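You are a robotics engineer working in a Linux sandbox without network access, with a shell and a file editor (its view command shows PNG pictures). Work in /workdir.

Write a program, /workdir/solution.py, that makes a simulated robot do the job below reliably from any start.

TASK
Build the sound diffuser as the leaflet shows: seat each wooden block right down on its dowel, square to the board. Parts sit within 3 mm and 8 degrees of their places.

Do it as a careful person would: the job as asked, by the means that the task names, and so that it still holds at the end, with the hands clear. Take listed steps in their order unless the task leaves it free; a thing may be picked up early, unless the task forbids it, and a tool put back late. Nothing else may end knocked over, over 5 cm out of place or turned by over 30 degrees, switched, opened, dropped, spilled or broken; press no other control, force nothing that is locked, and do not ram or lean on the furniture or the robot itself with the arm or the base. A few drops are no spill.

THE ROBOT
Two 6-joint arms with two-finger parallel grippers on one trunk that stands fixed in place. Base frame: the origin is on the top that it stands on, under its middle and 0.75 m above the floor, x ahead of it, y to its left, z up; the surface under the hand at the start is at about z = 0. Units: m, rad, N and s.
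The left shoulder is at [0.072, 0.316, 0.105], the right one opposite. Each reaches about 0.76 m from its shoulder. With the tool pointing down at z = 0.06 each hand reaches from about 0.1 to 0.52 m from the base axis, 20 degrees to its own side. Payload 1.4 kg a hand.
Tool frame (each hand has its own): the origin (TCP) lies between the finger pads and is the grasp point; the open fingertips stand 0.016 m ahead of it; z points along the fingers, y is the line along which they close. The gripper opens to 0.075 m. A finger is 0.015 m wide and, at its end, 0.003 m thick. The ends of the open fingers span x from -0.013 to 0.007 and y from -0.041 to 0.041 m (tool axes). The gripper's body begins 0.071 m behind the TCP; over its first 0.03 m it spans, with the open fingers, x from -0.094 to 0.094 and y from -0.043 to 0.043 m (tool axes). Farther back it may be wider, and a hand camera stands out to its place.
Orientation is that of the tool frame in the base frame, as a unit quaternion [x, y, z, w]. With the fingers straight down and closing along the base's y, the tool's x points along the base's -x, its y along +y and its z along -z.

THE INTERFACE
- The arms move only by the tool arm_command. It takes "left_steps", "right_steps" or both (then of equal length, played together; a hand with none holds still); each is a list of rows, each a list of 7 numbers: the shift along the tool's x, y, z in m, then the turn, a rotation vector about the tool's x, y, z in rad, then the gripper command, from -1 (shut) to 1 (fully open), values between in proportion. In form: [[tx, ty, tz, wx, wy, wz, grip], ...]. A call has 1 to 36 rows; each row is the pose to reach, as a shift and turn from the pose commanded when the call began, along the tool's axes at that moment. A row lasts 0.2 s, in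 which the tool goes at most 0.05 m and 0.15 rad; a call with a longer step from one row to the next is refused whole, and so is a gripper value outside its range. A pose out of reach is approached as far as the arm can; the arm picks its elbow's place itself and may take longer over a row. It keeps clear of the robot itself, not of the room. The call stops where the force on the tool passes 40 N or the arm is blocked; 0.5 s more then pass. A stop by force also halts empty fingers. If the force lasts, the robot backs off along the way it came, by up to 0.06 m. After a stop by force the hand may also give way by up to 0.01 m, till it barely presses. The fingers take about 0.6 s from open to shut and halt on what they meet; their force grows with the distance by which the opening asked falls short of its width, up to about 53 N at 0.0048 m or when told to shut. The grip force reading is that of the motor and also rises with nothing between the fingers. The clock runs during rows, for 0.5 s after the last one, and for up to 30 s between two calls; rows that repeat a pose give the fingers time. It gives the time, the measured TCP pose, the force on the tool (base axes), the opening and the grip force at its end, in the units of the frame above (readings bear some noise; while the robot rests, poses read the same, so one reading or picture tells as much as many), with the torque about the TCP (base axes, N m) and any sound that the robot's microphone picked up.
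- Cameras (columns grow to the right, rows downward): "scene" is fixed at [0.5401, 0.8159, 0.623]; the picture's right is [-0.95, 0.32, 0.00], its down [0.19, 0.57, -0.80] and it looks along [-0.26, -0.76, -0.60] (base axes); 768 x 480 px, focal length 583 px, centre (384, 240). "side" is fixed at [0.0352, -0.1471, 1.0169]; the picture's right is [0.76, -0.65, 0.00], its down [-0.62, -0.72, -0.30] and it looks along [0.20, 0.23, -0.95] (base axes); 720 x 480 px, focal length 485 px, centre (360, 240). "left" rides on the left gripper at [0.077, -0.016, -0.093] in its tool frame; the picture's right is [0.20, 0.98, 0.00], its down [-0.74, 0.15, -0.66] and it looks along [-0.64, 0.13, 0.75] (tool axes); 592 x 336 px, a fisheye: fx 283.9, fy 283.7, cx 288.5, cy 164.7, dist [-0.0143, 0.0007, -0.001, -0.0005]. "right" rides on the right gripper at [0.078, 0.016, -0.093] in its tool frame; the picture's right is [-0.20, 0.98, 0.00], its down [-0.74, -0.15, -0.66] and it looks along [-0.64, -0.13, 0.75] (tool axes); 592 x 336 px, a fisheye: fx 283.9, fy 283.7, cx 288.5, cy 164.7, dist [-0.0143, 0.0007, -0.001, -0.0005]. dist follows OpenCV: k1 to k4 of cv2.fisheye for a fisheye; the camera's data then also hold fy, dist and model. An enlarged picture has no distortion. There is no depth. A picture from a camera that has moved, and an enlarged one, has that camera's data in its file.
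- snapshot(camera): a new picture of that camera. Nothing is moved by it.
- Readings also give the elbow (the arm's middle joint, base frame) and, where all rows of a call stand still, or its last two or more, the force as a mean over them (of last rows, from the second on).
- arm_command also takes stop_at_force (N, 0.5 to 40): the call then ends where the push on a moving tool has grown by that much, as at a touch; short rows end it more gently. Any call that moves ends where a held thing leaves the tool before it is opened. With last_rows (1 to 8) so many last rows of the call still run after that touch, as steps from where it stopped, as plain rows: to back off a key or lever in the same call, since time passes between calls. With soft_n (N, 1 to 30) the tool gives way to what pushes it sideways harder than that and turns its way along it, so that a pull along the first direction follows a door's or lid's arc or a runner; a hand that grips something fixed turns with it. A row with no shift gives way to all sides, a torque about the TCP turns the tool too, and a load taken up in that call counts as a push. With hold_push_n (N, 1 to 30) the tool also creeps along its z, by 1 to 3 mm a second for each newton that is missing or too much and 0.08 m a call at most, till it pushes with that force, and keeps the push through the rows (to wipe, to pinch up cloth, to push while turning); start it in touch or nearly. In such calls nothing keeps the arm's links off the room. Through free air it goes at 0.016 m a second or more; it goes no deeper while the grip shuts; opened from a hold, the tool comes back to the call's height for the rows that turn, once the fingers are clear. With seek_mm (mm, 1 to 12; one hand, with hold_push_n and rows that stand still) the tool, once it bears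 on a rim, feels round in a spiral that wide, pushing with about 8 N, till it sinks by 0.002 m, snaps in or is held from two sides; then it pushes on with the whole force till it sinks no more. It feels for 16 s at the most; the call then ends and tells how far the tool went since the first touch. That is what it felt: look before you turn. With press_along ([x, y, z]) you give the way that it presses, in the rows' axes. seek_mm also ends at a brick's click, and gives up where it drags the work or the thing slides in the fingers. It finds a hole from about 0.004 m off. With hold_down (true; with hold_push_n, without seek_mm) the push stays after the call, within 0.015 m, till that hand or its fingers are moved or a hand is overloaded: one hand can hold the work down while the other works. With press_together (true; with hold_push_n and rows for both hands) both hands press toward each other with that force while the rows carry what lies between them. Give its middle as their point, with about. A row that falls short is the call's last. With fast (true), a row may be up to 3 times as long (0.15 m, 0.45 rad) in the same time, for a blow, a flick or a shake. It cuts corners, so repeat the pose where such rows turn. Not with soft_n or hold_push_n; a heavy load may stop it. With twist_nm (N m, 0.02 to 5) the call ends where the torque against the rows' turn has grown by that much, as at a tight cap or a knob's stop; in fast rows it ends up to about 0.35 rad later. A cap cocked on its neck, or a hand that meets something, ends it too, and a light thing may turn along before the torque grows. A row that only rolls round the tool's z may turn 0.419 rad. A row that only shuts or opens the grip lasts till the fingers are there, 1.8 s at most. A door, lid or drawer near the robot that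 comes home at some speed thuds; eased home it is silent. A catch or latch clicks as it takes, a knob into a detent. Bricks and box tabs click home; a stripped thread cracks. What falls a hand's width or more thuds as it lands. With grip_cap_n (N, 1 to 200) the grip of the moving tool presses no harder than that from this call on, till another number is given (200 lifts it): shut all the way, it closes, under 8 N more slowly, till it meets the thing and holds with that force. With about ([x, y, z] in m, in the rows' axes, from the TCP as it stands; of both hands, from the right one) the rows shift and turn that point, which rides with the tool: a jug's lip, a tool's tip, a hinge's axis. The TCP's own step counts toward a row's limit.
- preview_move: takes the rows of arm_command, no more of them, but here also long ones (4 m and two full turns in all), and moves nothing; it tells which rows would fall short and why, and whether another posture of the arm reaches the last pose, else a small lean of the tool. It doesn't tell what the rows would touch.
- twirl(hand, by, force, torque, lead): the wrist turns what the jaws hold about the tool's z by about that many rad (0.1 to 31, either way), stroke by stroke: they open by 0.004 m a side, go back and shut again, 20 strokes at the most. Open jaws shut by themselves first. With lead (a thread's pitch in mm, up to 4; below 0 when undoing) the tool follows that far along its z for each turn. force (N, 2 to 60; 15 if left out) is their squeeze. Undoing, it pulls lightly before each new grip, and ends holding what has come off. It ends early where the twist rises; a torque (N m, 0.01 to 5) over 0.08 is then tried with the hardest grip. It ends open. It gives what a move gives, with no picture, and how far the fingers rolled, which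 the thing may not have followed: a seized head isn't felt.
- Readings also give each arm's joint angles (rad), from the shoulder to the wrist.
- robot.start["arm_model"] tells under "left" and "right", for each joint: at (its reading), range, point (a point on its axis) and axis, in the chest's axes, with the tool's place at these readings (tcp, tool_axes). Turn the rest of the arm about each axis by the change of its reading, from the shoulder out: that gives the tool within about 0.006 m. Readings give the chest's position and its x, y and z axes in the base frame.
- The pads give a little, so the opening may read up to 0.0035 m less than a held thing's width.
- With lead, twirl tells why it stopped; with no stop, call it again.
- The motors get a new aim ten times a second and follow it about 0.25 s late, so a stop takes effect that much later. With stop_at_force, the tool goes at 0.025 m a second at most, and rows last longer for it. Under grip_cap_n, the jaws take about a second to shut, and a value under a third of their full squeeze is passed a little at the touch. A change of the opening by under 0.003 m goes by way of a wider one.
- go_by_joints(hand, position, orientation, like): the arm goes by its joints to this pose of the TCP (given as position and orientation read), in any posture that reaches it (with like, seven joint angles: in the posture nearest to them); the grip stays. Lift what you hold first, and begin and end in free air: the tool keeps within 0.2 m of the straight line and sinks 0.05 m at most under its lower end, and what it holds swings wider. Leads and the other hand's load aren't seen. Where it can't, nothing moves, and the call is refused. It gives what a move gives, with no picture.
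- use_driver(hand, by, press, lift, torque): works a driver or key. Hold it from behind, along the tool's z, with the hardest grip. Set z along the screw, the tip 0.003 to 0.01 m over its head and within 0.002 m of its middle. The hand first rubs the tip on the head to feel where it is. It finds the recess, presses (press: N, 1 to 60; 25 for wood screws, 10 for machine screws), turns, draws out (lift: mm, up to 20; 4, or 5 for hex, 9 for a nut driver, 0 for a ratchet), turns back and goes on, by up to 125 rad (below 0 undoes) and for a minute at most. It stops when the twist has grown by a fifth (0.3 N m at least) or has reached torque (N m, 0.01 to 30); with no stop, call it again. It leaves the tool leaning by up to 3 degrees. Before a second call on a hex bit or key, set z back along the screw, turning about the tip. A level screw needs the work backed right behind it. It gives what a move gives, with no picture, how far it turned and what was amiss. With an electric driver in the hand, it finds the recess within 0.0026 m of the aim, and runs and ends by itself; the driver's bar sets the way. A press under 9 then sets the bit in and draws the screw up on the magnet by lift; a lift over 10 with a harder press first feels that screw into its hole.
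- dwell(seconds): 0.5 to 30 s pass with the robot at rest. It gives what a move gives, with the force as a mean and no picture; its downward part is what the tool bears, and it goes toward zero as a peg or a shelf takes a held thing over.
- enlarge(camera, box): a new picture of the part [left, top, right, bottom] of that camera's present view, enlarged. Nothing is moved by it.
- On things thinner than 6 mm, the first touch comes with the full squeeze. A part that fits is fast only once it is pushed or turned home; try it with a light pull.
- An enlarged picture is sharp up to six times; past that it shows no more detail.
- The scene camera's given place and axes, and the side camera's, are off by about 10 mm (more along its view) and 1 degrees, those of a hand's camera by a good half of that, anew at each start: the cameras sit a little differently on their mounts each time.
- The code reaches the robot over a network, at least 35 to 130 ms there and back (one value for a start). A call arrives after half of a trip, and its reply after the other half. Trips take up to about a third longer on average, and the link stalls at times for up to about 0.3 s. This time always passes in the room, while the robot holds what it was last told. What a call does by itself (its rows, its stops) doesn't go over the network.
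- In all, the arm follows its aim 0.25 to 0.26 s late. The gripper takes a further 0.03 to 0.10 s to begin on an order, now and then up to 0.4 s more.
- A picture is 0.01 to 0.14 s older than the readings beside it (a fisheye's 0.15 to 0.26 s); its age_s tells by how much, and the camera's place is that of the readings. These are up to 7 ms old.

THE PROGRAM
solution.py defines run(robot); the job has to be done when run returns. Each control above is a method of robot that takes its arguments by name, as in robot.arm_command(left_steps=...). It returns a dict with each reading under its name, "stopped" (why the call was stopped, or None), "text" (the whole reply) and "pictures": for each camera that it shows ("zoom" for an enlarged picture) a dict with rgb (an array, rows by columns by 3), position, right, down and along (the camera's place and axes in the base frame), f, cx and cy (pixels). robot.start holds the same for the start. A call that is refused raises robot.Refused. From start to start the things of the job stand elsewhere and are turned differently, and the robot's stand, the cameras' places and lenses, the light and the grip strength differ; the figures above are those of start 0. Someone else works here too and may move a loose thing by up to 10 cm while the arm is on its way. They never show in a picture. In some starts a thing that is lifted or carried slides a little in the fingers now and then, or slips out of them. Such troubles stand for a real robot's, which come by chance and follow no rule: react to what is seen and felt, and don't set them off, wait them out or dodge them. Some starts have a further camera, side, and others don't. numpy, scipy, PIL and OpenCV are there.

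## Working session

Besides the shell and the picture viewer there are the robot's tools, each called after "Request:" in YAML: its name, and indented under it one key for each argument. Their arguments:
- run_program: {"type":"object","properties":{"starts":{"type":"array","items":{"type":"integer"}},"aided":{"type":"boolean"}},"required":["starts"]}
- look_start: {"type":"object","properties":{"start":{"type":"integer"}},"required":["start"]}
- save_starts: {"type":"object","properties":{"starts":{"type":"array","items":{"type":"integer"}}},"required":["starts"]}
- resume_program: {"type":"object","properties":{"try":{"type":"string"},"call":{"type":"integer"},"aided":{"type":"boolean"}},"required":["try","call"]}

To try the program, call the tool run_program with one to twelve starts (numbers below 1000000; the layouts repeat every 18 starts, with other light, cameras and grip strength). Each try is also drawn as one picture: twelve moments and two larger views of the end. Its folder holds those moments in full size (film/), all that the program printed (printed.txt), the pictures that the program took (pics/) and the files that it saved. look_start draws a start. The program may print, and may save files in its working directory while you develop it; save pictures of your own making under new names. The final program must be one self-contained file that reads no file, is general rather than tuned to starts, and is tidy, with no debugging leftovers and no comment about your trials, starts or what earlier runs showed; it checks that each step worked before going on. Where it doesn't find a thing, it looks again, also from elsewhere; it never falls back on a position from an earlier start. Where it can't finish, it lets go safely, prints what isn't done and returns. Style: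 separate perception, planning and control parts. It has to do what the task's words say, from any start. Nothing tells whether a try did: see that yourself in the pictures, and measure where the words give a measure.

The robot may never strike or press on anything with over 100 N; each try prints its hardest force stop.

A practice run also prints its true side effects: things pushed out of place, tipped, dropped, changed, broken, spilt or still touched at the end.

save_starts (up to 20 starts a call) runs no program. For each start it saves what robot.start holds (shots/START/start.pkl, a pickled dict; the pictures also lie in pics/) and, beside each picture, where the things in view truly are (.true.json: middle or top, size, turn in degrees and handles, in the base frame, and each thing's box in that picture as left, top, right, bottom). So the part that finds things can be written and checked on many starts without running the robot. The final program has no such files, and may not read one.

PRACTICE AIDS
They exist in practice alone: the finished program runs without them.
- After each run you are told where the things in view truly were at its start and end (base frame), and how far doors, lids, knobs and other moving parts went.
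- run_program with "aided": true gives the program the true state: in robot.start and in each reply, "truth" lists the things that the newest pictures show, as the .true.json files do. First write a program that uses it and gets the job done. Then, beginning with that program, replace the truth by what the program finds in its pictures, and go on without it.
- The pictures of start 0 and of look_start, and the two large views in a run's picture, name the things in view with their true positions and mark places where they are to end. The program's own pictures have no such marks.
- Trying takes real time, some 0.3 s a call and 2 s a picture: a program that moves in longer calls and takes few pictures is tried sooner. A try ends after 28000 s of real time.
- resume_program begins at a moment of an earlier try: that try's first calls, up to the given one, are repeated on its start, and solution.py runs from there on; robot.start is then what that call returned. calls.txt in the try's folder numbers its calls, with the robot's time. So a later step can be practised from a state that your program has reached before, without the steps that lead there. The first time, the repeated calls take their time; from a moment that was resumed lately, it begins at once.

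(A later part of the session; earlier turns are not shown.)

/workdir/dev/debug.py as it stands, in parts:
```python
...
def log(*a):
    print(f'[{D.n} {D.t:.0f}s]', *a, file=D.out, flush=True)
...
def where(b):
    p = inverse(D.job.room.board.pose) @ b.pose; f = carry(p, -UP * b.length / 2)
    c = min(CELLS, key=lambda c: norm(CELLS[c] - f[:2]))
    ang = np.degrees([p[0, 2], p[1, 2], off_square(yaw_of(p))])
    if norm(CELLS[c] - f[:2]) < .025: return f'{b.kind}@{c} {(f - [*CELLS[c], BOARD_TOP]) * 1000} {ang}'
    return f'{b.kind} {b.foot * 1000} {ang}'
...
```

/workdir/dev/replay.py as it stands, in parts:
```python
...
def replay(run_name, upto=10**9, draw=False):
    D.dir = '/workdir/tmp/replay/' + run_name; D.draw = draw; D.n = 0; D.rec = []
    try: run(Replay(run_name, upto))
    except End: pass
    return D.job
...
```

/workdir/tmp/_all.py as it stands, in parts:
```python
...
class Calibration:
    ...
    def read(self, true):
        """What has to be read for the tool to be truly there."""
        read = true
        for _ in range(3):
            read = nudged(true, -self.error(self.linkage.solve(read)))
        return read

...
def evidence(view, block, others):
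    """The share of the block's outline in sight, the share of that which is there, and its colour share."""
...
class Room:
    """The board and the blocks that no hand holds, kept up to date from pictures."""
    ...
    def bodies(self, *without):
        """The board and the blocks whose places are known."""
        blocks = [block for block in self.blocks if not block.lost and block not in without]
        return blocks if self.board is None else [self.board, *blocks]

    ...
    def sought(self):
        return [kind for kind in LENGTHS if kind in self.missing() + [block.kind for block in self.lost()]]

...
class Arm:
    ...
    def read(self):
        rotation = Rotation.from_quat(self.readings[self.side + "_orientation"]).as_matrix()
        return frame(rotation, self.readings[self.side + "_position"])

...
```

```bash
cd /workdir && ls; ls tries 2>/dev/null | tail -20; cat dev/debug.py; cat dev/show.py; cat dev/replay.py; cat tmp/both.py
```

```text
__pycache__
dev
parts
pics
runs
shots
solution.py
start0
tmp


# ---------------------------------------------------------------- development hooks
import os, pickle, time, traceback
np.set_printoptions(precision=1, suppress=True, linewidth=220)
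class D:
    out = None; n = 0; pics = 0; rec = []; job = None; dir = '.'; draw = True; t = 0; truth = None
def log(*a):
    print(f'[{D.n} {D.t:.0f}s]', *a, file=D.out, flush=True)
def mm(tw): return np.r_[tw[:3] * 1000, np.degrees(tw[3:])]
def overlay(view, edges, k=2):
    im = (255 * (view.rgb[..., ::-1] / 255) ** .6).astype(np.uint8)
    im[view.masked] = im[view.masked] * .75 + np.array([40, 0, 0])
    im = cv2.resize(im, None, fx=k, fy=k, interpolation=cv2.INTER_CUBIC)
    for px, ok in edges:
        for p, o in zip(px, ok):
            cv2.circle(im, tuple(np.rint(((p + .5) * k - .5) * 8).astype(int).tolist()), 9, (0, 255, 0) if o else (255, 0, 255), -1, cv2.LINE_AA, 3)
    return im
def marks(e):
    if not len(e.owner): return np.zeros((0, 2)), []
    e.search(3); _, g, w = e.misses(1.3)
    return e.seen()[1], (abs(g) < 1.3) & (w > 0)
def save(view, tag):
    if not D.draw: return
    room = D.job.room
    es = getattr(view, 'marks', []) + ([marks(Edges(view, room.bodies()))] if room.board else [])
    im = overlay(view, es, 2 if view.fisheye is not None else 1.5)
    cv2.putText(im, tag, (5, 20), 0, .7, (0, 255, 255), 2)
    cv2.imwrite(f'{D.dir}/dbg/{tag}.jpg', im)
class Recorder:
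    def __init__(s, robot): s.robot = robot; s.start = robot.start; s.Refused = robot.Refused
    def __getattr__(s, name):
        def call(**k):
            r = getattr(s.robot, name)(**k); D.n += 1; D.t = r.get('time', D.t); D.truth = r.get('truth', D.truth)
            D.rec.append((name, k, r)); watch()
            if name == 'preview_move' and 'short' in r['text']: log('   preview', r['text'][:260])
            if name == 'arm_command':
                h = 'left' if 'left_steps' in k else 'right'; rows = k[h + '_steps']
                o = {a: b for a, b in k.items() if 'steps' not in a}
                if r['stopped'] or VERBOSE:
                    log('   cmd', h[0], len(rows), mm(np.array(rows[-1][:6])), o, 'F', np.array(r[h + '_force']), 'w %.1f' % (1000 * r[h + '_grip_width']), r['stopped'] or '', *[l for l in r['text'].split('\n') if 'sound' in l.lower() or 'heard' in l.lower()])
            return r
        return call
VERBOSE = False
def wrap(cls, name, after=None, before=None):
    f = getattr(cls, name)
    def g(self, *a, **k):
        c = before(self, *a, **k) if before else None
        r = f(self, *a, **k)
        if after: after(self, r, c, *a, **k)
        return r
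    setattr(cls, name, g)
def where(b):
    p = inverse(D.job.room.board.pose) @ b.pose; f = carry(p, -UP * b.length / 2)
    c = min(CELLS, key=lambda c: norm(CELLS[c] - f[:2]))
    ang = np.degrees([p[0, 2], p[1, 2], off_square(yaw_of(p))])
    if norm(CELLS[c] - f[:2]) < .025: return f'{b.kind}@{c} {(f - [*CELLS[c], BOARD_TOP]) * 1000} {ang}'
    return f'{b.kind} {b.foot * 1000} {ang}'
def after_look(eyes, r, c, arm, *a, **k):
    save(D.view, f'{D.n:03d}')
    log('look', arm.side[0], 'ok' if r is not None else 'UNLOCATED', 'moved', mm(twist_between(c, arm.pose)), where(arm.held) if arm.held else '', 'lost:' + str([b.kind for b in eyes.room.blocks if b.lost]) if any(b.lost for b in eyes.room.blocks) else '')
def after_load(eyes, r, c, arm, view):
    b = arm.held
    m = view.masked; view.masked = c[1]
    view.marks = [marks(Edges(view, [b], eyes.room.bodies()))]; view.masked = m
    log('   load', r, len(view.marks[0][1]), '%.2f' % np.mean(view.marks[0][1]) if len(view.marks[0][1]) else '', 'change', mm(twist_between(inverse(c[0]), inverse(arm.grip))), 'vs plan', mm(twist_between(inverse(D.move.grip), inverse(arm.grip))))
def keep_view(eyes, r, c, *a): D.view = r
def keep_job(job, r, c, *a): D.job = job
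wrap(Job, '__init__', keep_job)
wrap(Eyes, 'hand_view', keep_view)
wrap(Eyes, 'look', after_look, lambda eyes, arm, *a, **k: arm.pose)
wrap(Eyes, 'measure_load', after_load, lambda eyes, arm, view: (arm.grip, view.masked.copy()))
def before_take(job, m):
    D.move = m; log('=== TAKE', m.arm.side, where(m.block), 'tilt %.0f' % np.degrees(np.arccos(-m.grip[2, 2])), '' if m.block.stands else 'FALLEN z %s goal z %s' % (m.block.pose[:3, 2].round(2).tolist(), m.goal[:3, 2].round(2).tolist()), 'to', m.cell or m.goal[:2, 3] * 1000, 'strain %.1f' % m.strain, 'heading %.0f' % np.degrees(yaw_of(m.goal @ m.grip @ frame(FINGERS_DOWN))))
wrap(Job, 'take', None, before_take)
wrap(Job, 'seat', lambda job, r, c, m: log('--- SEATED', where(m.block)), lambda job, m: log('--- seat', [x * 1000 for x in way_in(job.room, m.block, m.cell) or []]))
def after_in(eyes, r, c, fixed, hand):
    for i, v in enumerate([v for _, v in fixed] + [v for _, _, v in hand]): save(v, f's{D.n:03d}_{i:02d}')
    room = eyes.room
    log('board', room.board.pose[:3, 3] * 1000, 'yaw %.2f' % np.degrees(yaw_of(room.board.pose)), 'blocks', len(room.blocks), 'missing', room.missing(), 'fixed', list(eyes.corrections))
    for arm in eyes.arms: log(arm.side, 'mount', (arm.mount - inverse(frame(Rotation.from_quat(D.start[arm.side + '_orientation']).as_matrix(), D.start[arm.side + '_position'])) @ View(arm.first_picture).given)[:3, 3] * 1000, 'joints', np.degrees(arm.calibration.causes[:10]), 'base', arm.calibration.causes[10:13] * 1000, 'tool', arm.calibration.causes[16:19] * 1000)
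    h = (room.clutter.field <= 0).sum(2)[::-1, ::-1]
    im = cv2.cvtColor(cv2.resize((h * 16).clip(0, 255).astype(np.uint8), None, fx=8, fy=8, interpolation=cv2.INTER_NEAREST), cv2.COLOR_GRAY2BGR)
    for b in room.bodies():
        p = carry(b.pose, box_corners(b.half))[:, :2]
        cv2.polylines(im, [cv2.convexHull(np.column_stack([(WORK_AREA[3] - .005 - p[:, 1]) * 800, (WORK_AREA[1] - .005 - p[:, 0]) * 800]).astype(np.int32))], True, (0, 200, 0))
    cv2.imwrite(f'{D.dir}/dbg/clutter.jpg', im)
wrap(Eyes, 'take_in', after_in)
def print(*a, **k):
    if 'file' in k: return __import__('builtins').print(*a, **k)
    log('!!!', *a); __import__('builtins').print(D.n, *a)
def watch():
    for t in D.truth or []:
        if 'centre' not in t: continue
        key = t['name']; c = np.array(t['centre']); known = D.places.setdefault(key, [])
        held = [a for a in D.job.arms if a.held is not None and norm(a.pose[:3, 3] - c) < .1] if D.job else []
        if 'wooden' in key and not held and all(norm(c - k) > .003 for k in known) and D.job and D.job.room.board and not any(norm(b.pose[:3, 3] - c) < .02 for b in (D.job.room.blocks if D.job else [])):
            known.append(c); log('   truth', key, c * 1000, 'yaw', t.get('yaw'), 'tilt', t.get('tilt'))
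D.places = {}
_run = run
def run(robot):
    os.makedirs(D.dir + '/dbg', exist_ok=True); D.out = open(D.dir + '/log.txt', 'w'); D.start = robot.start
    t = time.time()
    try:
        _run(Recorder(robot))
    except Exception:
        log(traceback.format_exc()); print(traceback.format_exc()[-300:])
    finally:
        if D.job and D.job.room.board:
            for b in D.job.room.blocks: log('END', where(b), 'LOST' * b.lost)
        log('real time', round(time.time() - t), 'cpu', round(time.process_time()))
        if D.dir == '.': pickle.dump((robot.start, D.rec), open('rec.pkl', 'wb'))
D.loads = []
def dump_load(eyes, arm, view):
    held = arm.held; board = eyes.room.board.pose
    truth = [t for t in D.truth or [] if t['name'].startswith(held.kind + ' wooden')]
    D.loads.append(dict(n=D.n, side=arm.side, kind=held.kind, mount=arm.mount, opening=arm.opening, first=arm.first_grip, grip=arm.grip, plan=D.move.grip, board=board, truth=truth, tone=eyes.tones[arm.side], fresh=D.fresh, blocks=[(b.kind, b.pose) for b in eyes.room.blocks]))
    D.fresh = False
def after_look2(eyes, r, c, arm, *a, **k):
    if D.loads and D.loads[-1]['n'] == D.n: D.loads[-1].update(pose=D.view.pose, after=arm.grip, located=r is not None)
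def fresh(*a): D.fresh = True
wrap(Eyes, 'measure_load', None, dump_load); wrap(Eyes, 'look', after_look2); wrap(Job, 'take', None, fresh)
_run2 = run
def run(robot):
    try: _run2(robot)
    finally: pickle.dump(D.loads, open(D.dir + '/loads.pkl', 'wb'))

D.fallen = []
def slim(v):
    return dict(picture=v.picture, pose=v.pose, masked=np.packbits(v.masked), tone=v.tone)
_classify = classify
def classify(view, table):
    view.tone = table; _classify(view, table)
_find_fallen = find_fallen
def find_fallen(views, kind, known, area):
    t = time.process_time(); b = _find_fallen(views, kind, known, area)
    log('find_fallen', kind, len(views), 'views', '%.0fs' % (time.process_time() - t), b and (b.pose[:3, 3] * 1000, b.pose[:3, 2].round(2).tolist(), 'rests', b.rests, [round(credit(v, b, known), 2) for v in views], [round(float(hole_evidence(v, b, known)), 2) for v in views]))
    pickle.dump(dict(views=[slim(v) for v in views], kind=kind, board=known[0].pose, blocks=[(k.kind, k.pose) for k in known[1:]], area=area, found=b and b.pose, truth=[x for x in D.truth or [] if x['name'].startswith(kind + ' w')]), open(f'{D.dir}/fallen{D.n:03d}.pkl', 'wb'))
    for i, v in enumerate(views):
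        v.marks = [marks(Edges(v, [b], known))] if b else []
        save(v, f'f{D.n:03d}_{i}')
    return b
wrap(Job, 'inspect', lambda job, r, c: [log('INSPECTED', where(b)) for b in job.room.blocks if b in job.room.crooked()])
wrap(Job, 'sweep', None, lambda job: log('SWEEP', job.room.missing()))
wrap(Room, 'check_way_up', lambda room, r, c, v, b: log('   way up', b.kind, '%.2f' % b.way_up, 'FLIPPED') if c[:3, 2] @ b.pose[:3, 2] < 0 else None, lambda room, v, b: b.pose)
import sys,cv2,glob,numpy as np
# show.py RUN tag tag ... [-n cols] [-s scale] [-c x0,y0,x1,y1]
a=sys.argv[1:]; o={'-n':2,'-s':.75,'-c':None}
for k in list(o):
    if k in a: i=a.index(k); o[k]=a[i+1]; del a[i:i+2]
ims=[]; run=None
for t in a:
    if 'start' in t or '/' in t: run=t if '/' in t else 'runs/'+t; continue
    for f in sorted(glob.glob(f'/workdir/{run}/dbg/{t}.jpg')):
        im=cv2.imread(f)
        if o['-c']: x0,y0,x1,y1=map(int,o['-c'].split(',')); im=im[y0:y1,x0:x1].copy(); cv2.putText(im,t,(5,20),0,.7,(0,255,255),2)
        ims.append(im)
n=int(o['-n']); h=max(i.shape[0] for i in ims); w=max(i.shape[1] for i in ims)
out=np.zeros((-(-len(ims)//n)*h,n*w,3),np.uint8)
for k,i in enumerate(ims): out[k//n*h:k//n*h+i.shape[0],k%n*w:k%n*w+i.shape[1]]=i
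s=float(o['-s']); cv2.imwrite('/workdir/tmp/a.png',cv2.resize(out,None,fx=s,fy=s,interpolation=cv2.INTER_AREA)); print(len(ims))
# replay.py RUN [upto] : runs the present parts on the recorded replies (by call order), logs to tmp/replay
import sys, pickle, os, glob, resource
sys.path.insert(0, '/workdir/dev')
src = ''.join(open(f).read() for f in sorted(glob.glob('/workdir/parts/*.py'))) + open('/workdir/dev/debug.py').read() + (open(os.environ['EXTRA']).read() if 'EXTRA' in os.environ else '')
open('/workdir/tmp/_rep.py', 'w').write(src); os.environ.setdefault('OMP_NUM_THREADS', '1')
exec(compile(src, '/workdir/tmp/_rep.py', 'exec'))
class End(BaseException): pass
class Replay:
    class Refused(Exception): pass
    def __init__(s, run, upto=10**9):
        s.start, s.rec = pickle.load(open(f'/workdir/runs/{run}/rec.pkl', 'rb')); s.n = 0; s.upto = upto
    def __getattr__(s, name):
        def call(**k):
            if s.n >= min(len(s.rec), s.upto): raise End
            nm, kk, r = s.rec[s.n]
            if nm != name: log('DIVERGED', s.n, nm, name); raise End
            s.n += 1
            return r
        return call
def replay(run_name, upto=10**9, draw=False):
    D.dir = '/workdir/tmp/replay/' + run_name; D.draw = draw; D.n = 0; D.rec = []
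    try: run(Replay(run_name, upto))
    except End: pass
    return D.job
if __name__ == '__main__':
    replay(sys.argv[1], int(sys.argv[2]) if len(sys.argv) > 2 else 10**9, len(sys.argv) > 3)
    sys.stdout.write(f'calls {D.n} peak MB {resource.getrusage(resource.RUSAGE_SELF).ru_maxrss/1024}\n')

_follow = Arm.follow
D.chance = None; D.drops = 0; D.since = 0
def follow(arm, postures):
    if D.chance is None: D.chance = np.random.default_rng(int(abs(D.start['right_force'][0] * 10) + D.start['pictures']['scene']['rgb'].sum()))
    if arm.held is not None and D.move.cell is not None:
        D.since += 1
        if D.since >= 3 and D.drops < 5:
            D.since = 0; D.drops += 1
            _play = arm.play
            def play(poses, **o):
                del arm.play
                k = int(len(poses) * D.chance.uniform(.2, 1.0)); held = arm.held
                arm.play(poses[:max(k - 3, 1)])
                tilt = D.chance.uniform(-.3, .3); last = poses[max(k - 4, 0):k]
                last = np.array([p @ frame(turn([0, tilt * (i + 1) / len(last), 0])) for i, p in enumerate(last)])
                if held.length > .04 and arm.pose[2, 3] - held.length < .05 or arm.pose[2, 3] < .08: last = poses[max(k - 4, 0):k]
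                rows = arm.rows(arm.read, last); r = rows[arm.side + '_steps']
                r[-1][6] = r[max(len(r) - 2, 0)][6] = .35; r += [r[-1][:6] + [.35]] * 2 + [r[-1][:6] + [-1]] * 4
                arm.readings.update(arm.robot.arm_command(**rows, fast=True))
                log('@@@ DROPPED', held.kind, 'from', arm.pose[:3, 3] * 1000, 'tilt %.0f' % np.degrees(tilt))
                raise Setback('injected drop')
            arm.play = play
    _follow(arm, postures)
Arm.follow = follow

_eyes_init = Eyes.__init__
def eyes_init(eyes, robot, room, arms):
    _eyes_init(eyes, robot, room, arms)
    if int(robot.start['pictures']['scene']['rgb'].sum()) % 2:
        eyes.fixed.pop('side', None); print('side camera hidden')
Eyes.__init__ = eyes_init
```

```bash
cd /workdir && grep -E "TAKE|!!!|@@@|find_fallen|SWEEP|lost|truth|SEATED" runs/014_start30/log.txt | cut -c1-210 | awk 'NR>14 && NR<130' | uniq -f2 | head -110
```

```text
[127 247s] look l ok moved [-0.2 -0.1 -0.   0.1  0.  -0. ]  lost:['short']
[129 249s] look l ok moved [ 0.1  0.2  0.1  0.  -0.   0. ] short [168.4 143.2  -0.3] [ 0.  -0.  42.4] lost:['short']
[132 256s]    truth short wooden block [306. 141.  69.] yaw -91.0 tilt 0
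[140 267s] --- SEATED short@(3, 0) [0.1 0.  0.4] [ 0.3 -0.  -0.8]
[140 267s] === TAKE left medium [349.9 -70.6   0. ] [-0.   0.  -0.6] tilt 18  to (0, 1) strain 0.0 heading 0
[153 285s]    truth medium wooden block [443. 100.  79.] yaw -90.0 tilt 1
[163 298s] --- SEATED medium@(0, 1) [ 0.1  0.  -0.3] [0.3 0.  0.3]
[163 298s] === TAKE left medium [333.  310.3   0. ] [-0.  -0.   5.7] tilt 18  to (2, 0) strain 0.0 heading 0
[177 320s]    truth medium wooden block [389. 333.  20.] yaw 136.0 tilt 90
[177 320s] @@@ DROPPED medium from [370.5 317.5 159. ] tilt 13
[177 320s] !!! injected drop
[184 333s] look l ok moved [-0.6 -0.4  0.1 -0.1  0.2 -0. ]  lost:['short', 'short', 'medium']
[187 337s] look l ok moved [ 0.1 -0.5 -0.4  0.1 -0.   0. ]  lost:['short', 'medium']
[190 341s] look l ok moved [-0.1  0.9 -0.3  0.2 -0.   0.2]  lost:['medium']
[190 341s] find_fallen medium 5 views 2s (array([388.8, 338.3,  20. ]), [0.69, 0.72, 0.0], 'rests', True, [np.float64(0.45), np.float64(-0.03), np.float64(0.67), np.float64(0.39), np.float64(0.68)], [0.39, 0.0,
[190 341s] === TAKE right medium [ 452.4 -184.5   -0. ] [-0.   0.  40.6] tilt 34  to (3, 3) strain 0.5 heading 90
[204 371s]    truth medium wooden block [297.  17.  82.] yaw -1.0 tilt 0
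[215 386s] --- SEATED medium@(3, 3) [ 0.1  0.2 -0.2] [-0.  -0.1  0.4]
[216 388s] === TAKE left long [409.  284.9   0. ] [  0.    0.  -30.3] tilt 18  to [240. -90.] strain 0.0 heading -90
[231 418s]    truth long wooden block [342.  55. 197.] yaw 147.0 tilt 15
[232 422s]    truth long wooden block [243. -92.  66.] yaw 90.0 tilt 1
[240 433s] === TAKE left medium [369.2 318.   20. ] [ 39.6  41.4 -39.5] tilt 112 FALLEN z [0.69, 0.72, 0.0] goal z [0.0, 1.0, 0.0] to [240. 310.] strain 3.0 heading 90
[251 456s]    truth medium wooden block [389. 334. 134.] yaw 136.0 tilt 90
[253 459s]    truth medium wooden block [243. 306.  45.] yaw 179.0 tilt 91
[261 469s] === TAKE left medium [239.  282.7  20. ] [ 0.3 57.3 31.4] tilt 52 FALLEN z [0.0, 1.0, -0.0] goal z [0.0, 0.0, 1.0] to [260. 230.] strain 0.0 heading 30
[279 503s] !!! the medium block did not get down to the table
[283 512s]    truth medium wooden block [156.  43.  20.] yaw -172.0 tilt 90
[283 512s] !!! the medium block left the left hand
[290 523s] look l ok moved [ 0.1 -0.3 -0.1  0.  -0.1 -0. ]  lost:['medium']
[293 527s] look l ok moved [ 0.6  1.1 -0.6 -0.   0.1  0.2]  lost:['medium']
[296 534s] look l ok moved [-0.1 -0.2  1.8  0.2 -0.4  0.1]  lost:['medium']
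[296 534s] find_fallen medium 5 views 4s None
[302 551s] look r ok moved [ 1.4 -0.6  0.2  0.1  0.1 -0.2]  lost:['medium']
[305 556s] look r ok moved [-0.1 -0.4 -0.2  0.  -0.   0.2]  lost:['medium']
[309 565s] look r ok moved [-1.6  1.8 -0.  -0.1  0.1  0.2]  lost:['medium']
[309 565s] find_fallen medium 8 views 5s None
[317 586s] look l ok moved [-0.3 -0.5 -0.4 -0.1 -0.  -0.1]  lost:['medium']
[320 590s] look l ok moved [-0.1  0.3 -0.2 -0.1  0.3 -0. ]  lost:['medium']
[323 596s] look l ok moved [ 0.   0.4 -0.1  0.1  0.  -0. ]  lost:['medium']
[323 596s] find_fallen medium 5 views 2s (array([154.3,  47.3,  20. ]), [0.99, 0.13, 0.0], 'rests', True, [np.float64(0.52), np.float64(0.47), np.float64(0.7), -0.0, np.float64(0.46)], [0.0, 0.44, 0.0, 0.0, 0.0
[323 596s] === TAKE left long [169.2   4.1   0. ] [ 0.   0.  -1.7] tilt 18  to [320. -90.] strain 0.0 heading -45
[336 629s]    truth long wooden block [320. -96.  68.] yaw -45.0 tilt 1
[343 639s] === TAKE left medium [127.2  43.5  20. ] [56.8  7.6 17.4] tilt 82 FALLEN z [0.99, 0.13, -0.0] goal z [0.5, 0.87, 0.0] to [160.  90.] strain 2.0 heading -120
[363 671s] === TAKE left medium [146.6  65.9  20. ] [28.4 49.7 12.6] tilt 52 FALLEN z [0.5, 0.87, -0.0] goal z [0.0, 0.0, 1.0] to [160. 110.] strain 0.0 heading 60
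[377 702s]    truth medium wooden block [156.  90.  57.] yaw -120.0 tilt 1
[385 711s] === TAKE left medium [157.6 105.   -0. ] [  0.    0.  -29.2] tilt 18  to (2, 0) strain 0.0 heading 0
[398 737s]    truth medium wooden block [298. 124. 112.] yaw -36.0 tilt 6
[408 753s] --- SEATED medium@(2, 0) [ 0.2 -0.1  0.1] [0.4 0.  0.1]
[408 753s] === TAKE left long [239.2 -91.2  -0. ] [ 0.  -0.   0.3] tilt 26  to (0, 0) strain 0.1 heading -90
[420 776s]    truth long wooden block [436. 142. 187.] yaw 89.0 tilt 14
[421 779s]    truth long wooden block [465. 241.  20.] yaw -97.0 tilt 90
[421 779s] @@@ DROPPED long from [431.2 161.2 214.5] tilt 8
[421 779s] !!! injected drop
[427 787s] look l ok moved [-0.2 -0.  -0.1 -0.   0.2  0. ]  lost:['longest', 'short', 'short', 'long']
[432 802s] look l ok moved [-0.8 -0.7 -0.6  0.   0.1 -0.3]  lost:['longest', 'long']
[435 806s] look l ok moved [ 0.3  1.   0.4  0.1 -0.   0.2]  lost:['longest', 'long']
[435 806s] find_fallen long 5 views 3s (array([464.3, 246. ,  20. ]), [-0.09, -1.0, -0.0], 'rests', True, [np.float64(0.43), np.float64(-0.02), np.float64(0.26), np.float64(0.61), np.float64(0.41)], [0.0, 0.79,
[435 806s] find_fallen longest 5 views 0s None
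[435 806s] === TAKE left long [468.  285.8  20. ] [ -5.3 -57.  -42.2] tilt 90 FALLEN z [-0.09, -1.0, -0.0] goal z [-0.0, -1.0, 0.0] to [160. 110.] strain 2.1 heading -90
[439 824s] look l ok moved [ 0.6 -0.7 -0.1 -0.2 -0.   0.1]  lost:['longest']
[441 827s] look l ok moved [-0.2 -0.2  0.1  0.  -0.  -0.1]  lost:['longest']
[443 830s] look l ok moved [ 0.   0.4  0.2 -0.  -0.1  0.1]  lost:['longest']
[445 832s] look l ok moved [ 0.  -0.2 -0.  -0.  -0.   0. ] long [468.5 286.   19.9] [ -5.8 -57.   13.6] lost:['longest']
[446 834s] !!! the long block left the left hand
[447 836s]    truth long wooden block [472. 242.  20.] yaw -60.0 tilt 90
[457 856s] look l ok moved [-0.6  0.2 -0.4  0.1  0.1 -0.1]  lost:['long']
[461 868s] look l ok moved [ 0.4  0.2  0.5 -0.  -0.1  0.2]  lost:['long']
[464 871s] look l ok moved [-0.1  0.1  0.9 -0.3 -0.2 -0.1]  lost:['long']
[464 871s] find_fallen long 5 views 3s (array([471. , 246.8,  20. ]), [-0.08, 1.0, 0.0], 'rests', True, [np.float64(0.18), np.float64(0.04), np.float64(0.6), np.float64(0.5), np.float64(0.55)], [0.0, -0.44, 0.0
[464 871s] === TAKE left long [467.7 286.7  20. ] [  4.8 -57.1   5.5] tilt 97 FALLEN z [0.08, -1.0, -0.0] goal z [0.5, 0.87, 0.0] to [160.  50.] strain 2.1 heading -120
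[478 908s]    truth long wooden block [406. 110. 181.] yaw -17.0 tilt 73
[479 912s]    truth long wooden block [307.  32. 221.] yaw -47.0 tilt 47
[480 917s]    truth long wooden block [161.  44.  45.] yaw -72.0 tilt 90
[487 926s] === TAKE left long [139.2  15.1  20. ] [29.2 49.3 -5. ] tilt 52 FALLEN z [0.51, 0.86, -0.0] goal z [0.0, 0.0, 1.0] to [180.  10.] strain 0.0 heading 60
[490 933s] === TAKE right long [179.8  84.2  20. ] [-28.8 -49.5 -42.3] tilt 52 FALLEN z [-0.5, -0.86, 0.0] goal z [0.0, 0.0, 1.0] to [140. -30.] strain 0.0 heading -60
[516 986s] === TAKE left long [284.8 213.    0. ] [-0.   0.   0.3] tilt 26  to (0, 0) strain 0.2 heading -90
[522 999s] look l ok moved [ 0.9  0.8  0.1 -0.1 -0.   0.1]  lost:['long']
[527 1008s] look l ok moved [-0.1 -1.  -0.5  0.  -0.  -0.2]  lost:['long']
[530 1012s] look l ok moved [-0.3  0.   0.2  0.1  0.  -0.1]  lost:['long']
[535 1028s] look l ok moved [ 0.7  0.4  0.3 -0.1  0.   0.2]  lost:['long']
[535 1028s] find_fallen long 5 views 0s None
[543 1050s] look r ok moved [ 0.7 -0.6  0.4 -0.  -0.1 -0.3]  lost:['long']
[546 1056s] look r ok moved [ 0.1  0.1 -0.2 -0.   0.   0.1]  lost:['long']
[550 1065s] look r ok moved [-0.1  0.4 -0.  -0.  -0.   0. ]  lost:['long']
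[550 1065s] find_fallen long 8 views 0s None
[560 1091s] look l ok moved [0.1 0.1 0.1 0.  0.  0. ]  lost:['long']
[565 1109s] look l ok moved [-0.2  0.2  0.1 -0.  -0.1  0.1]  lost:['long']
[568 1113s] look l ok moved [ 0.3 -0.2  0.2  0.  -0.4  0.1]  lost:['long']
[568 1113s] find_fallen long 5 views 5s None
[574 1133s] look r ok moved [ 0.3 -0.6  0.3  0.1 -0.1 -0. ]  lost:['long']
[577 1139s] look r ok moved [-1.1  1.3 -0.4 -0.   0.2  0.2]  lost:['long']
[582 1153s] look r ok moved [ 0.3 -1.2  0.4 -0.1 -0.  -0.2]  lost:['long']
[582 1153s] find_fallen long 8 views 8s None
[582 1153s] === TAKE left long [319.5 -89.8   0. ] [ 0.  -0.  44.3] tilt 26  to (0, 0) strain 0.1 heading -90
[599 1200s]    truth long wooden block [432. 156.  96.] yaw -90.0 tilt 0
[609 1216s] --- SEATED long@(0, 0) [ 0.2  0.2 -0.2] [-0.1 -0.1  0.2]
[610 1218s] === TAKE left long [334.  239.6   0. ] [-0.  -0.  22.4] tilt 18  to (1, 2) strain 0.0 heading 0
[623 1240s]    truth long wooden block [404.  48.  96.] yaw -90.0 tilt 0
[633 1253s] look l ok moved [ 0.3  0.5  0.2 -0.1 -0.   0.1]  lost:['long']
[633 1253s] --- SEATED long@(1, 2) [ 0.1 -0.1 -0.3] [ 0.3  0.1 -0.2]
[639 1264s] look l ok moved [-1.3 -0.8 -0.4  0.   0.2 -0.2]  lost:['long']
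[644 1280s] look l ok moved [ 1.   0.4  0.1 -0.1 -0.1  0.2]  lost:['long']
[649 1294s] look l ok moved [-0.6 -0.6 -0.2  0.   0.1 -0.2]  lost:['long']
[649 1294s] find_fallen long 5 views 6s None
[656 1316s] look r ok moved [ 0.5  0.2 -0.3  0.1 -0.  -0. ]  lost:['long']
[661 1332s] look r ok moved [ 0.3 -0.3 -0.1  0.1 -0.  -0. ]  lost:['long']
[665 1345s] look r ok moved [-0.6  1.   0.3 -0.   0.1  0.3]  lost:['long']
[665 1345s] find_fallen long 8 views 10s None
[673 1371s] look l ok moved [ 0.3  0.7 -0.1  0.1  0.   0.1]  lost:['long']
[676 1375s] look l ok moved [ 0.5  0.4 -0.1  0.1 -0.2  0.1]  lost:['long']
```

```bash
cd /workdir && awk -F'[][ ]' '$2>=486 && $2<=523' runs/014_start30/log.txt | cut -c1-220; ls runs/014_start30/dbg | grep -E "^(49|50|51|52)"; python3 dev/show.py 014_start30 '50[0-9]' '51[0-9]' 522 -n 3 -s 0.5
```

```text
[487 926s] look l ok moved [ 0.  -0.2  0.2  0.1  0.1  0. ]  
[487 926s] === TAKE left long [139.2  15.1  20. ] [29.2 49.3 -5. ] tilt 52 FALLEN z [0.51, 0.86, -0.0] goal z [0.0, 0.0, 1.0] to [180.  10.] strain 0.0 heading 60
[490 933s]    way up long 0.81 FLIPPED
[490 933s] look l ok moved [-1.4  0.3  0.1  0.1 -0.  -0.1]  
[490 933s] === TAKE right long [179.8  84.2  20. ] [-28.8 -49.5 -42.3] tilt 52 FALLEN z [-0.5, -0.86, 0.0] goal z [0.0, 0.0, 1.0] to [140. -30.] strain 0.0 heading -60
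[497 955s] look r ok moved [-0.  -2.1 -0.4 -0.   0.2 -0.1]  
[499 958s] look r ok moved [-0.9  0.4  0.1  0.   0.   0.2]  
[501 960s] look r ok moved [-0.1  0.   0.3 -0.1  0.  -0. ]  
[504 963s]    load True 53 0.77 change [-0.2 -0.3 -0.3  0.  -0.  -0. ] vs plan [ 0.2 -0.3 -0.8  0.3  0.1  0.2]
[504 963s] look r ok moved [ 0.1 -0.1  0.1  0.1 -0.  -0.1] long [179.9  84.9  20.4] [-29.  -49.4   0.5] 
[509 977s]    load True 54 1.00 change [-0.1  0.3 -0.3 -0.2  0.  -0.1] vs plan [ 0.1  0.  -1.1  0.1  0.1  0.1]
[509 977s] look r ok moved [ 0.7  0.5 -0.1  0.  -0.  -0.1] long [142.  -28.6  24.9] [-0.7 -0.1 29.7] 
[516 986s] look r ok moved [-0.4  0.5 -0.3  0.1 -0.1  0.2]  
[516 986s] === TAKE left long [284.8 213.    0. ] [-0.   0.   0.3] tilt 26  to (0, 0) strain 0.2 heading -90
[522 999s] look l ok moved [ 0.9  0.8  0.1 -0.1 -0.   0.1]  lost:['long']
490.jpg
497.jpg
499.jpg
501.jpg
504.jpg
509.jpg
516.jpg
522.jpg
527.jpg
5
```

View /workdir/tmp/a.png

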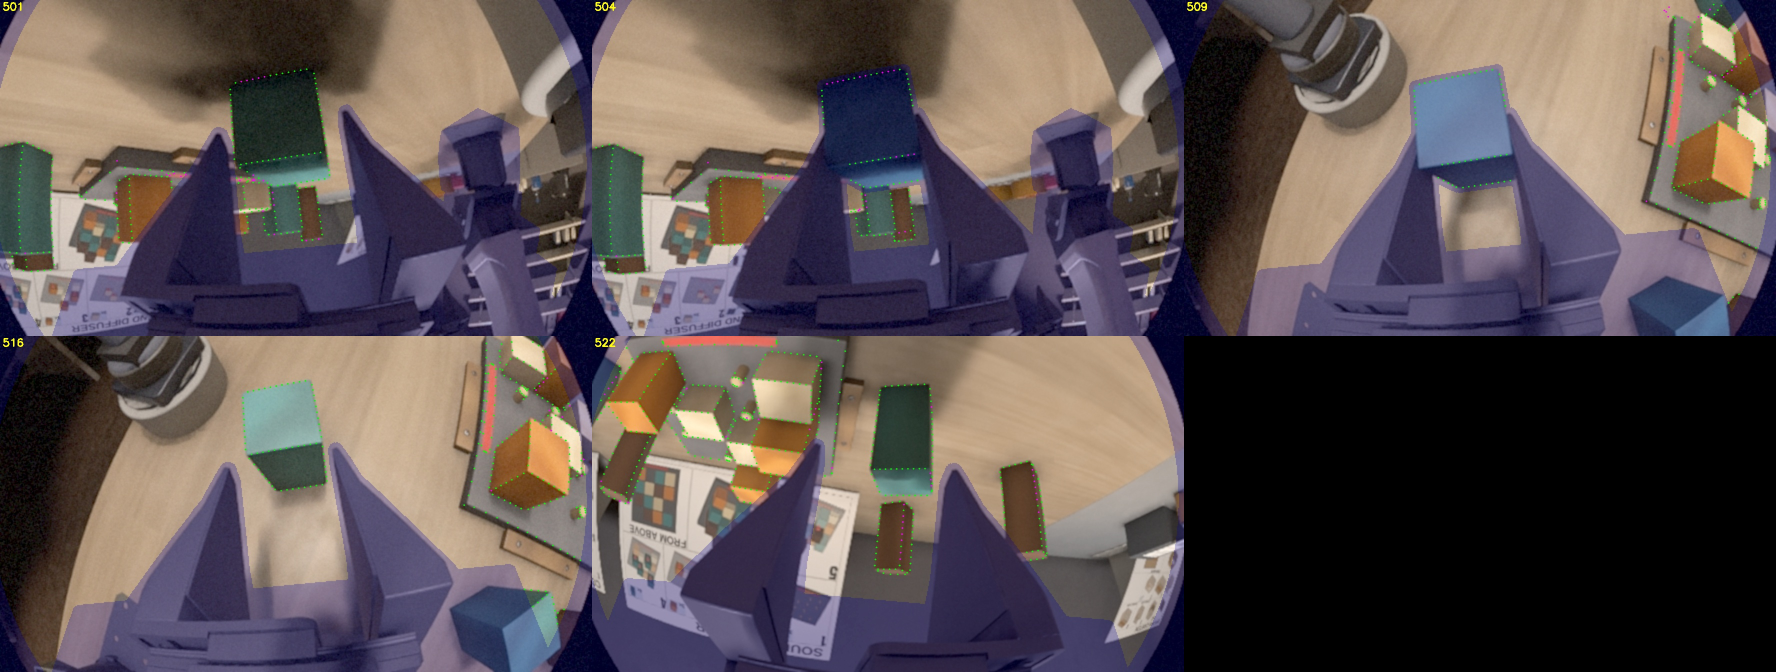

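```bash
cd /workdir && cat > tmp/ghost.py <<'E'
import sys,os
os.environ['EXTRA']='/workdir/tmp/both.py'
exec(open('/workdir/dev/replay.py').read().split("if __name__")[0])
_enter=Room.enter
def enter(room, found):
    b=[(where(x),x.lost) for x in room.blocks if x.kind==found.kind]
    log('ENTER', where(found), 'sought', room.sought(), b)
    _enter(room, found)
Room.enter=enter
_review=Room.review
def review(room, view):
    before={b:b.lost for b in room.blocks}
    _review(room, view)
    for b,l in before.items():
        if b.lost!=l: log('LOST' if b.lost else 'BACK', where(b), 'fisheye' if view.fisheye is not None else 'fixed', np.round(evidence(view,b,room.bodies(b)),2).tolist())
Room.review=review
replay(sys.argv[1], int(sys.argv[2]))
E
timeout 570 python3 tmp/ghost.py 014_start30 525; grep -E "ENTER|LOST|BACK|DROPPED" tmp/replay/014_start30/log.txt | cut -c1-330
```

```text
114 injected drop
177 injected drop
279 the medium block did not get down to the table
283 the medium block left the left hand
421 injected drop
446 the long block left the left hand
[114 229s] @@@ DROPPED short from [191.6 137.3  59.7] tilt -14
[117 231s] LOST short@(2, 2) [ 0.1  0.2 -0. ] [ 0.1  0.  -0.5] fixed [0.76, 0.11, 0.17]
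[120 236s] ENTER short [168.7 144.2   0. ] [ 0.   0.  42.6] sought ['short'] [('short@(1, 1) [ 0.1 -0.3  0.1] [-0.   0.1  0.4]', False), ('short@(2, 2) [ 0.1  0.2 -0. ] [ 0.1  0.  -0.5]', True), ('short [193.3 138.7   0. ] [ 0.  0. -0.]', True)]
[120 236s] BACK short [168.7 144.2   0. ] [ 0.   0.  42.6] fisheye [1.0, 0.96, 0.85]
[133 256s] BACK short@(2, 2) [ 0.1  0.2 -0. ] [ 0.1  0.  -0.5] fisheye [1.0, 0.96, 0.48]
[177 320s] @@@ DROPPED medium from [370.5 317.5 159. ] tilt 13
[180 322s] ENTER long [328.3 240.1   0. ] [ 0.  -0.  22.5] sought ['short', 'medium', 'long', 'longest'] [('long [169.5   3.7   0. ] [ 0.  0. -2.]', False), ('long [333.9 239.5   0. ] [-0.   0.  22.5]', True), ('long [ 321.8 -200.1    0. ] [-0.  -0.  14.9]', False), ('long [408.9 285.2  -0. ] [ -0.    0.  -30.7]', True)]
[180 322s] ENTER long [403.  285.4   0. ] [  0.    0.  -30.5] sought ['short', 'medium', 'long', 'longest'] [('long [169.5   3.7   0. ] [ 0.  0. -2.]', False), ('long [328.3 240.1   0. ] [ 0.  -0.  22.5]', False), ('long [ 321.8 -200.1    0. ] [-0.  -0.  14.9]', False), ('long [408.9 285.2  -0. ] [ -0.    0.  -30.7]', True)]
[180 322s] ENTER longest [392.7 401.6   0. ] [  0.   -0.  -38.1] sought ['short', 'medium', 'longest'] [('longest [427.3 -85.2   0. ] [ -0.   0. -30.]', False), ('longest [398.1 394.4   0. ] [  0.    0.  -39.4]', True), ('longest [568.8 290.1   0. ] [-0.   0.  38.7]', True)]
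[180 322s] LOST longest [568.8 290.1   0. ] [-0.   0.  38.7] fixed [0.68, 0.16, 0.89]
[180 322s] LOST short@(2, 2) [0.3 0.1 0.1] [ 0.   0.2 -0.6] fixed [0.5, 0.19, 0.25]
[180 322s] LOST short@(3, 0) [0.1 0.1 0.3] [ 0.2 -0.  -0.5] fixed [0.96, 0.22, 0.07]
[184 333s] BACK longest [568.8 290.1   0. ] [-0.   0.  38.7] fisheye [1.0, 0.94, 0.94]
[187 337s] BACK short@(3, 0) [0.1 0.1 0.3] [ 0.2 -0.  -0.5] fisheye [1.0, 0.98, 0.66]
[190 341s] BACK short@(2, 2) [0.3 0.1 0.1] [ 0.   0.2 -0.6] fisheye [0.66, 0.81, 0.53]
[190 341s] ENTER medium [369.8 318.4  20. ] [39.6 41.4 -7.5] sought ['medium'] [('medium [ 452.4 -184.5   -0. ] [-0.   0.  40.6]', False), ('medium@(0, 1) [-0.  -0.1 -0.2] [0.3 0.1 0.3]', False), ('medium [371.6 321.1   0. ] [ 0.  0. -0.]', True)]
[286 514s] LOST long [333.9 239.3   0. ] [ 0.   0.  22.5] fixed [0.74, 0.14, 0.9]
[286 514s] LOST short@(2, 2) [0.1 0.2 0.2] [ 0.   0.1 -0.8] fixed [0.5, 0.15, 0.2]
[286 514s] LOST short@(3, 0) [0.1 0.2 0.1] [ 0.2  0.1 -0.4] fixed [1.0, 0.31, 0.05]
[290 523s] BACK long [333.9 239.3   0. ] [ 0.   0.  22.5] fisheye [1.0, 1.0, 0.99]
[290 523s] BACK short@(2, 2) [0.1 0.2 0.2] [ 0.   0.1 -0.8] fisheye [0.75, 0.94, 0.78]
[290 523s] BACK short@(3, 0) [0.1 0.2 0.1] [ 0.2  0.1 -0.4] fisheye [1.0, 0.81, 0.91]
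[323 596s] ENTER medium [127.   43.6  20. ] [ 56.8   7.7 -30.5] sought ['medium'] [('medium@(0, 1) [-0.4 -0.1  0.1] [0.2 0.1 0.1]', False), ('medium@(3, 3) [ 0.2 -0.1 -0.1] [0.1 0.1 0. ]', False), ('medium [269.5 194.9   0. ] [ 0.  0. -0.]', True)]
[421 779s] @@@ DROPPED long from [431.2 161.2 214.5] tilt 8
[424 780s] ENTER long [328.2 240.    0. ] [ 0. -0. 23.] sought ['short', 'long', 'longest'] [('long [333.9 239.7   0. ] [ 0.   0.  22.7]', True), ('long [ 322.  -200.9    0. ] [-0.   0.  14.9]', False), ('long [319.9 -89.6  -0. ] [ 0.  -0.  44.4]', False), ('long@(0, 0) [  8.3  12.5 -18. ] [ 0.  0. -0.]', True)]
[424 780s] LOST longest [399.3 401.7   0. ] [ -0.    0.  -37.7] fixed [0.46, 0.24, 0.96]
[424 780s] LOST short@(2, 2) [-0.   0.1  0.4] [ 0.1  0.1 -0.7] fixed [0.5, 0.2, 0.2]
[424 780s] LOST short@(3, 0) [0.  0.2 0.1] [ 0.3  0.1 -0.5] fixed [1.0, 0.23, 0.11]
[432 802s] BACK short@(2, 2) [-0.   0.1  0.4] [ 0.1  0.1 -0.7] fisheye [1.0, 0.93, 0.7]
[432 802s] BACK short@(3, 0) [0.  0.2 0.1] [ 0.3  0.1 -0.5] fisheye [1.0, 0.98, 0.8]
[435 806s] ENTER long [468.  285.8  20. ] [ -5.3 -57.  -42.2] sought ['long', 'longest'] [('long [333.6 239.3   0. ] [ 0.  -0.  22.5]', False), ('long [ 322.  -200.9    0. ] [-0.   0.  14.9]', False), ('long [319.9 -89.7  -0. ] [ 0.  -0.  44.3]', False), ('long@(0, 0) [  8.3  12.5 -18. ] [ 0.  0. -0.]', True)]
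[450 838s] ENTER longest [393.1 402.    0. ] [  0.   -0.  -38.4] sought ['long', 'longest'] [('longest [427.7 -84.9   0. ] [  0.    0.  -30.2]', False), ('longest [399.3 401.7   0. ] [ -0.    0.  -37.7]', True), ('longest [569.  289.6   0. ] [ 0.  -0.  39.5]', False)]
[450 838s] ENTER long [328.3 240.1   0. ] [ 0.  -0.  22.7] sought ['long'] [('long [333.8 239.5   0. ] [ 0.  -0.  22.9]', True), ('long [ 322.  -200.9    0. ] [-0.   0.  14.9]', False), ('long [319.9 -89.7  -0. ] [ 0.  -0.  44.3]', False), ('long [464.  246.5   0. ] [ 0.  0. -0.]', True)]
[450 838s] BACK longest [393.1 402.    0. ] [  0.   -0.  -38.4] fixed [1.0, 1.0, 0.95]
[451 838s] ENTER long [334.  239.7   0. ] [ 0.   0.  22.7] sought ['long'] [('long [328.3 240.1   0. ] [ 0.  -0.  22.7]', True), ('long [ 322.  -200.9    0. ] [-0.   0.  14.9]', False), ('long [319.9 -89.7  -0. ] [ 0.  -0.  44.3]', False), ('long [464.  246.5   0. ] [ 0.  0. -0.]', True)]
[452 838s] ENTER long [328.2 240.    0. ] [ 0.  -0.  22.7] sought ['short', 'medium', 'long'] [('long [334.  239.7   0. ] [ 0.   0.  22.7]', True), ('long [ 322.  -200.9    0. ] [-0.   0.  14.9]', False), ('long [319.9 -89.7  -0. ] [ 0.  -0.  44.3]', False), ('long [464.  246.5   0. ] [ 0.  0. -0.]', True)]
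[452 838s] LOST short@(2, 2) [0.1 0.1 0.4] [ 0.1  0.1 -0.7] fixed [0.46, 0.19, 0.2]
[452 838s] LOST short@(3, 0) [0.1 0.2 0.3] [ 0.3  0.  -0.3] fixed [0.92, 0.23, 0.11]
[452 838s] LOST medium@(2, 0) [ 0.1 -0.   0.2] [0.4 0.1 0.3] fixed [1.0, 0.32, 0.67]
[457 856s] BACK short@(2, 2) [0.1 0.1 0.4] [ 0.1  0.1 -0.7] fisheye [0.75, 0.91, 0.78]
[457 856s] BACK short@(3, 0) [0.1 0.2 0.3] [ 0.3  0.  -0.3] fisheye [0.53, 1.0, 0.99]
[457 856s] BACK medium@(2, 0) [ 0.1 -0.   0.2] [0.4 0.1 0.3] fisheye [1.0, 1.0, 0.71]
[464 871s] ENTER long [467.7 286.7  20. ] [  4.8 -57.1   5.5] sought ['long'] [('long [333.8 239.    0. ] [ 0.  -0.  22.7]', False), ('long [ 322.  -200.9    0. ] [-0.   0.  14.9]', False), ('long [319.9 -89.7  -0. ] [ 0.  -0.  44.3]', False), ('long [464.  246.5   0. ] [ 0.  0. -0.]', True)]
[504 963s] ENTER long [284.8 213.    0. ] [-0.   0.   0.3] sought ['long'] [('long [333.7 239.2   0. ] [-0.  -0.  22.3]', False), ('long [ 322.2 -200.8    0. ] [-0.   0.  14.9]', False), ('long [320.5 -89.7   0. ] [ 0.  -0.  44.7]', False)]
[522 999s] LOST long [284.8 213.    0. ] [ 0.  -0.   0.3] fisheye [0.83, 0.1, 0.34]
[524 999s] LOST long [334.  239.4   0. ] [-0.  -0.  22.2] fixed [0.65, 0.08, 0.85]
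[524 999s] LOST short@(2, 2) [0.1 0.2 0.2] [ 0.2  0.1 -0.7] fixed [0.5, 0.21, 0.26]
[524 999s] LOST short@(3, 0) [0.1 0.3 0.2] [ 0.1 -0.  -0.4] fixed [1.0, 0.27, 0.03]
[524 999s] LOST medium@(2, 0) [ 0.2  0.  -0. ] [0.3 0.1 0.4] fixed [1.0, 0.35, 0.68]
[525 999s] END long [334.  239.4   0. ] [-0.  -0.  22.2] LOST
[525 999s] END short@(2, 2) [0.1 0.2 0.2] [ 0.2  0.1 -0.7] LOST
[525 999s] END short@(3, 0) [0.1 0.3 0.2] [ 0.1 -0.  -0.4] LOST
[525 999s] END medium@(2, 0) [ 0.2  0.  -0. ] [0.3 0.1 0.4] LOST
[525 999s] END long [284.8 213.    0. ] [ 0.  -0.   0.3] LOST
```

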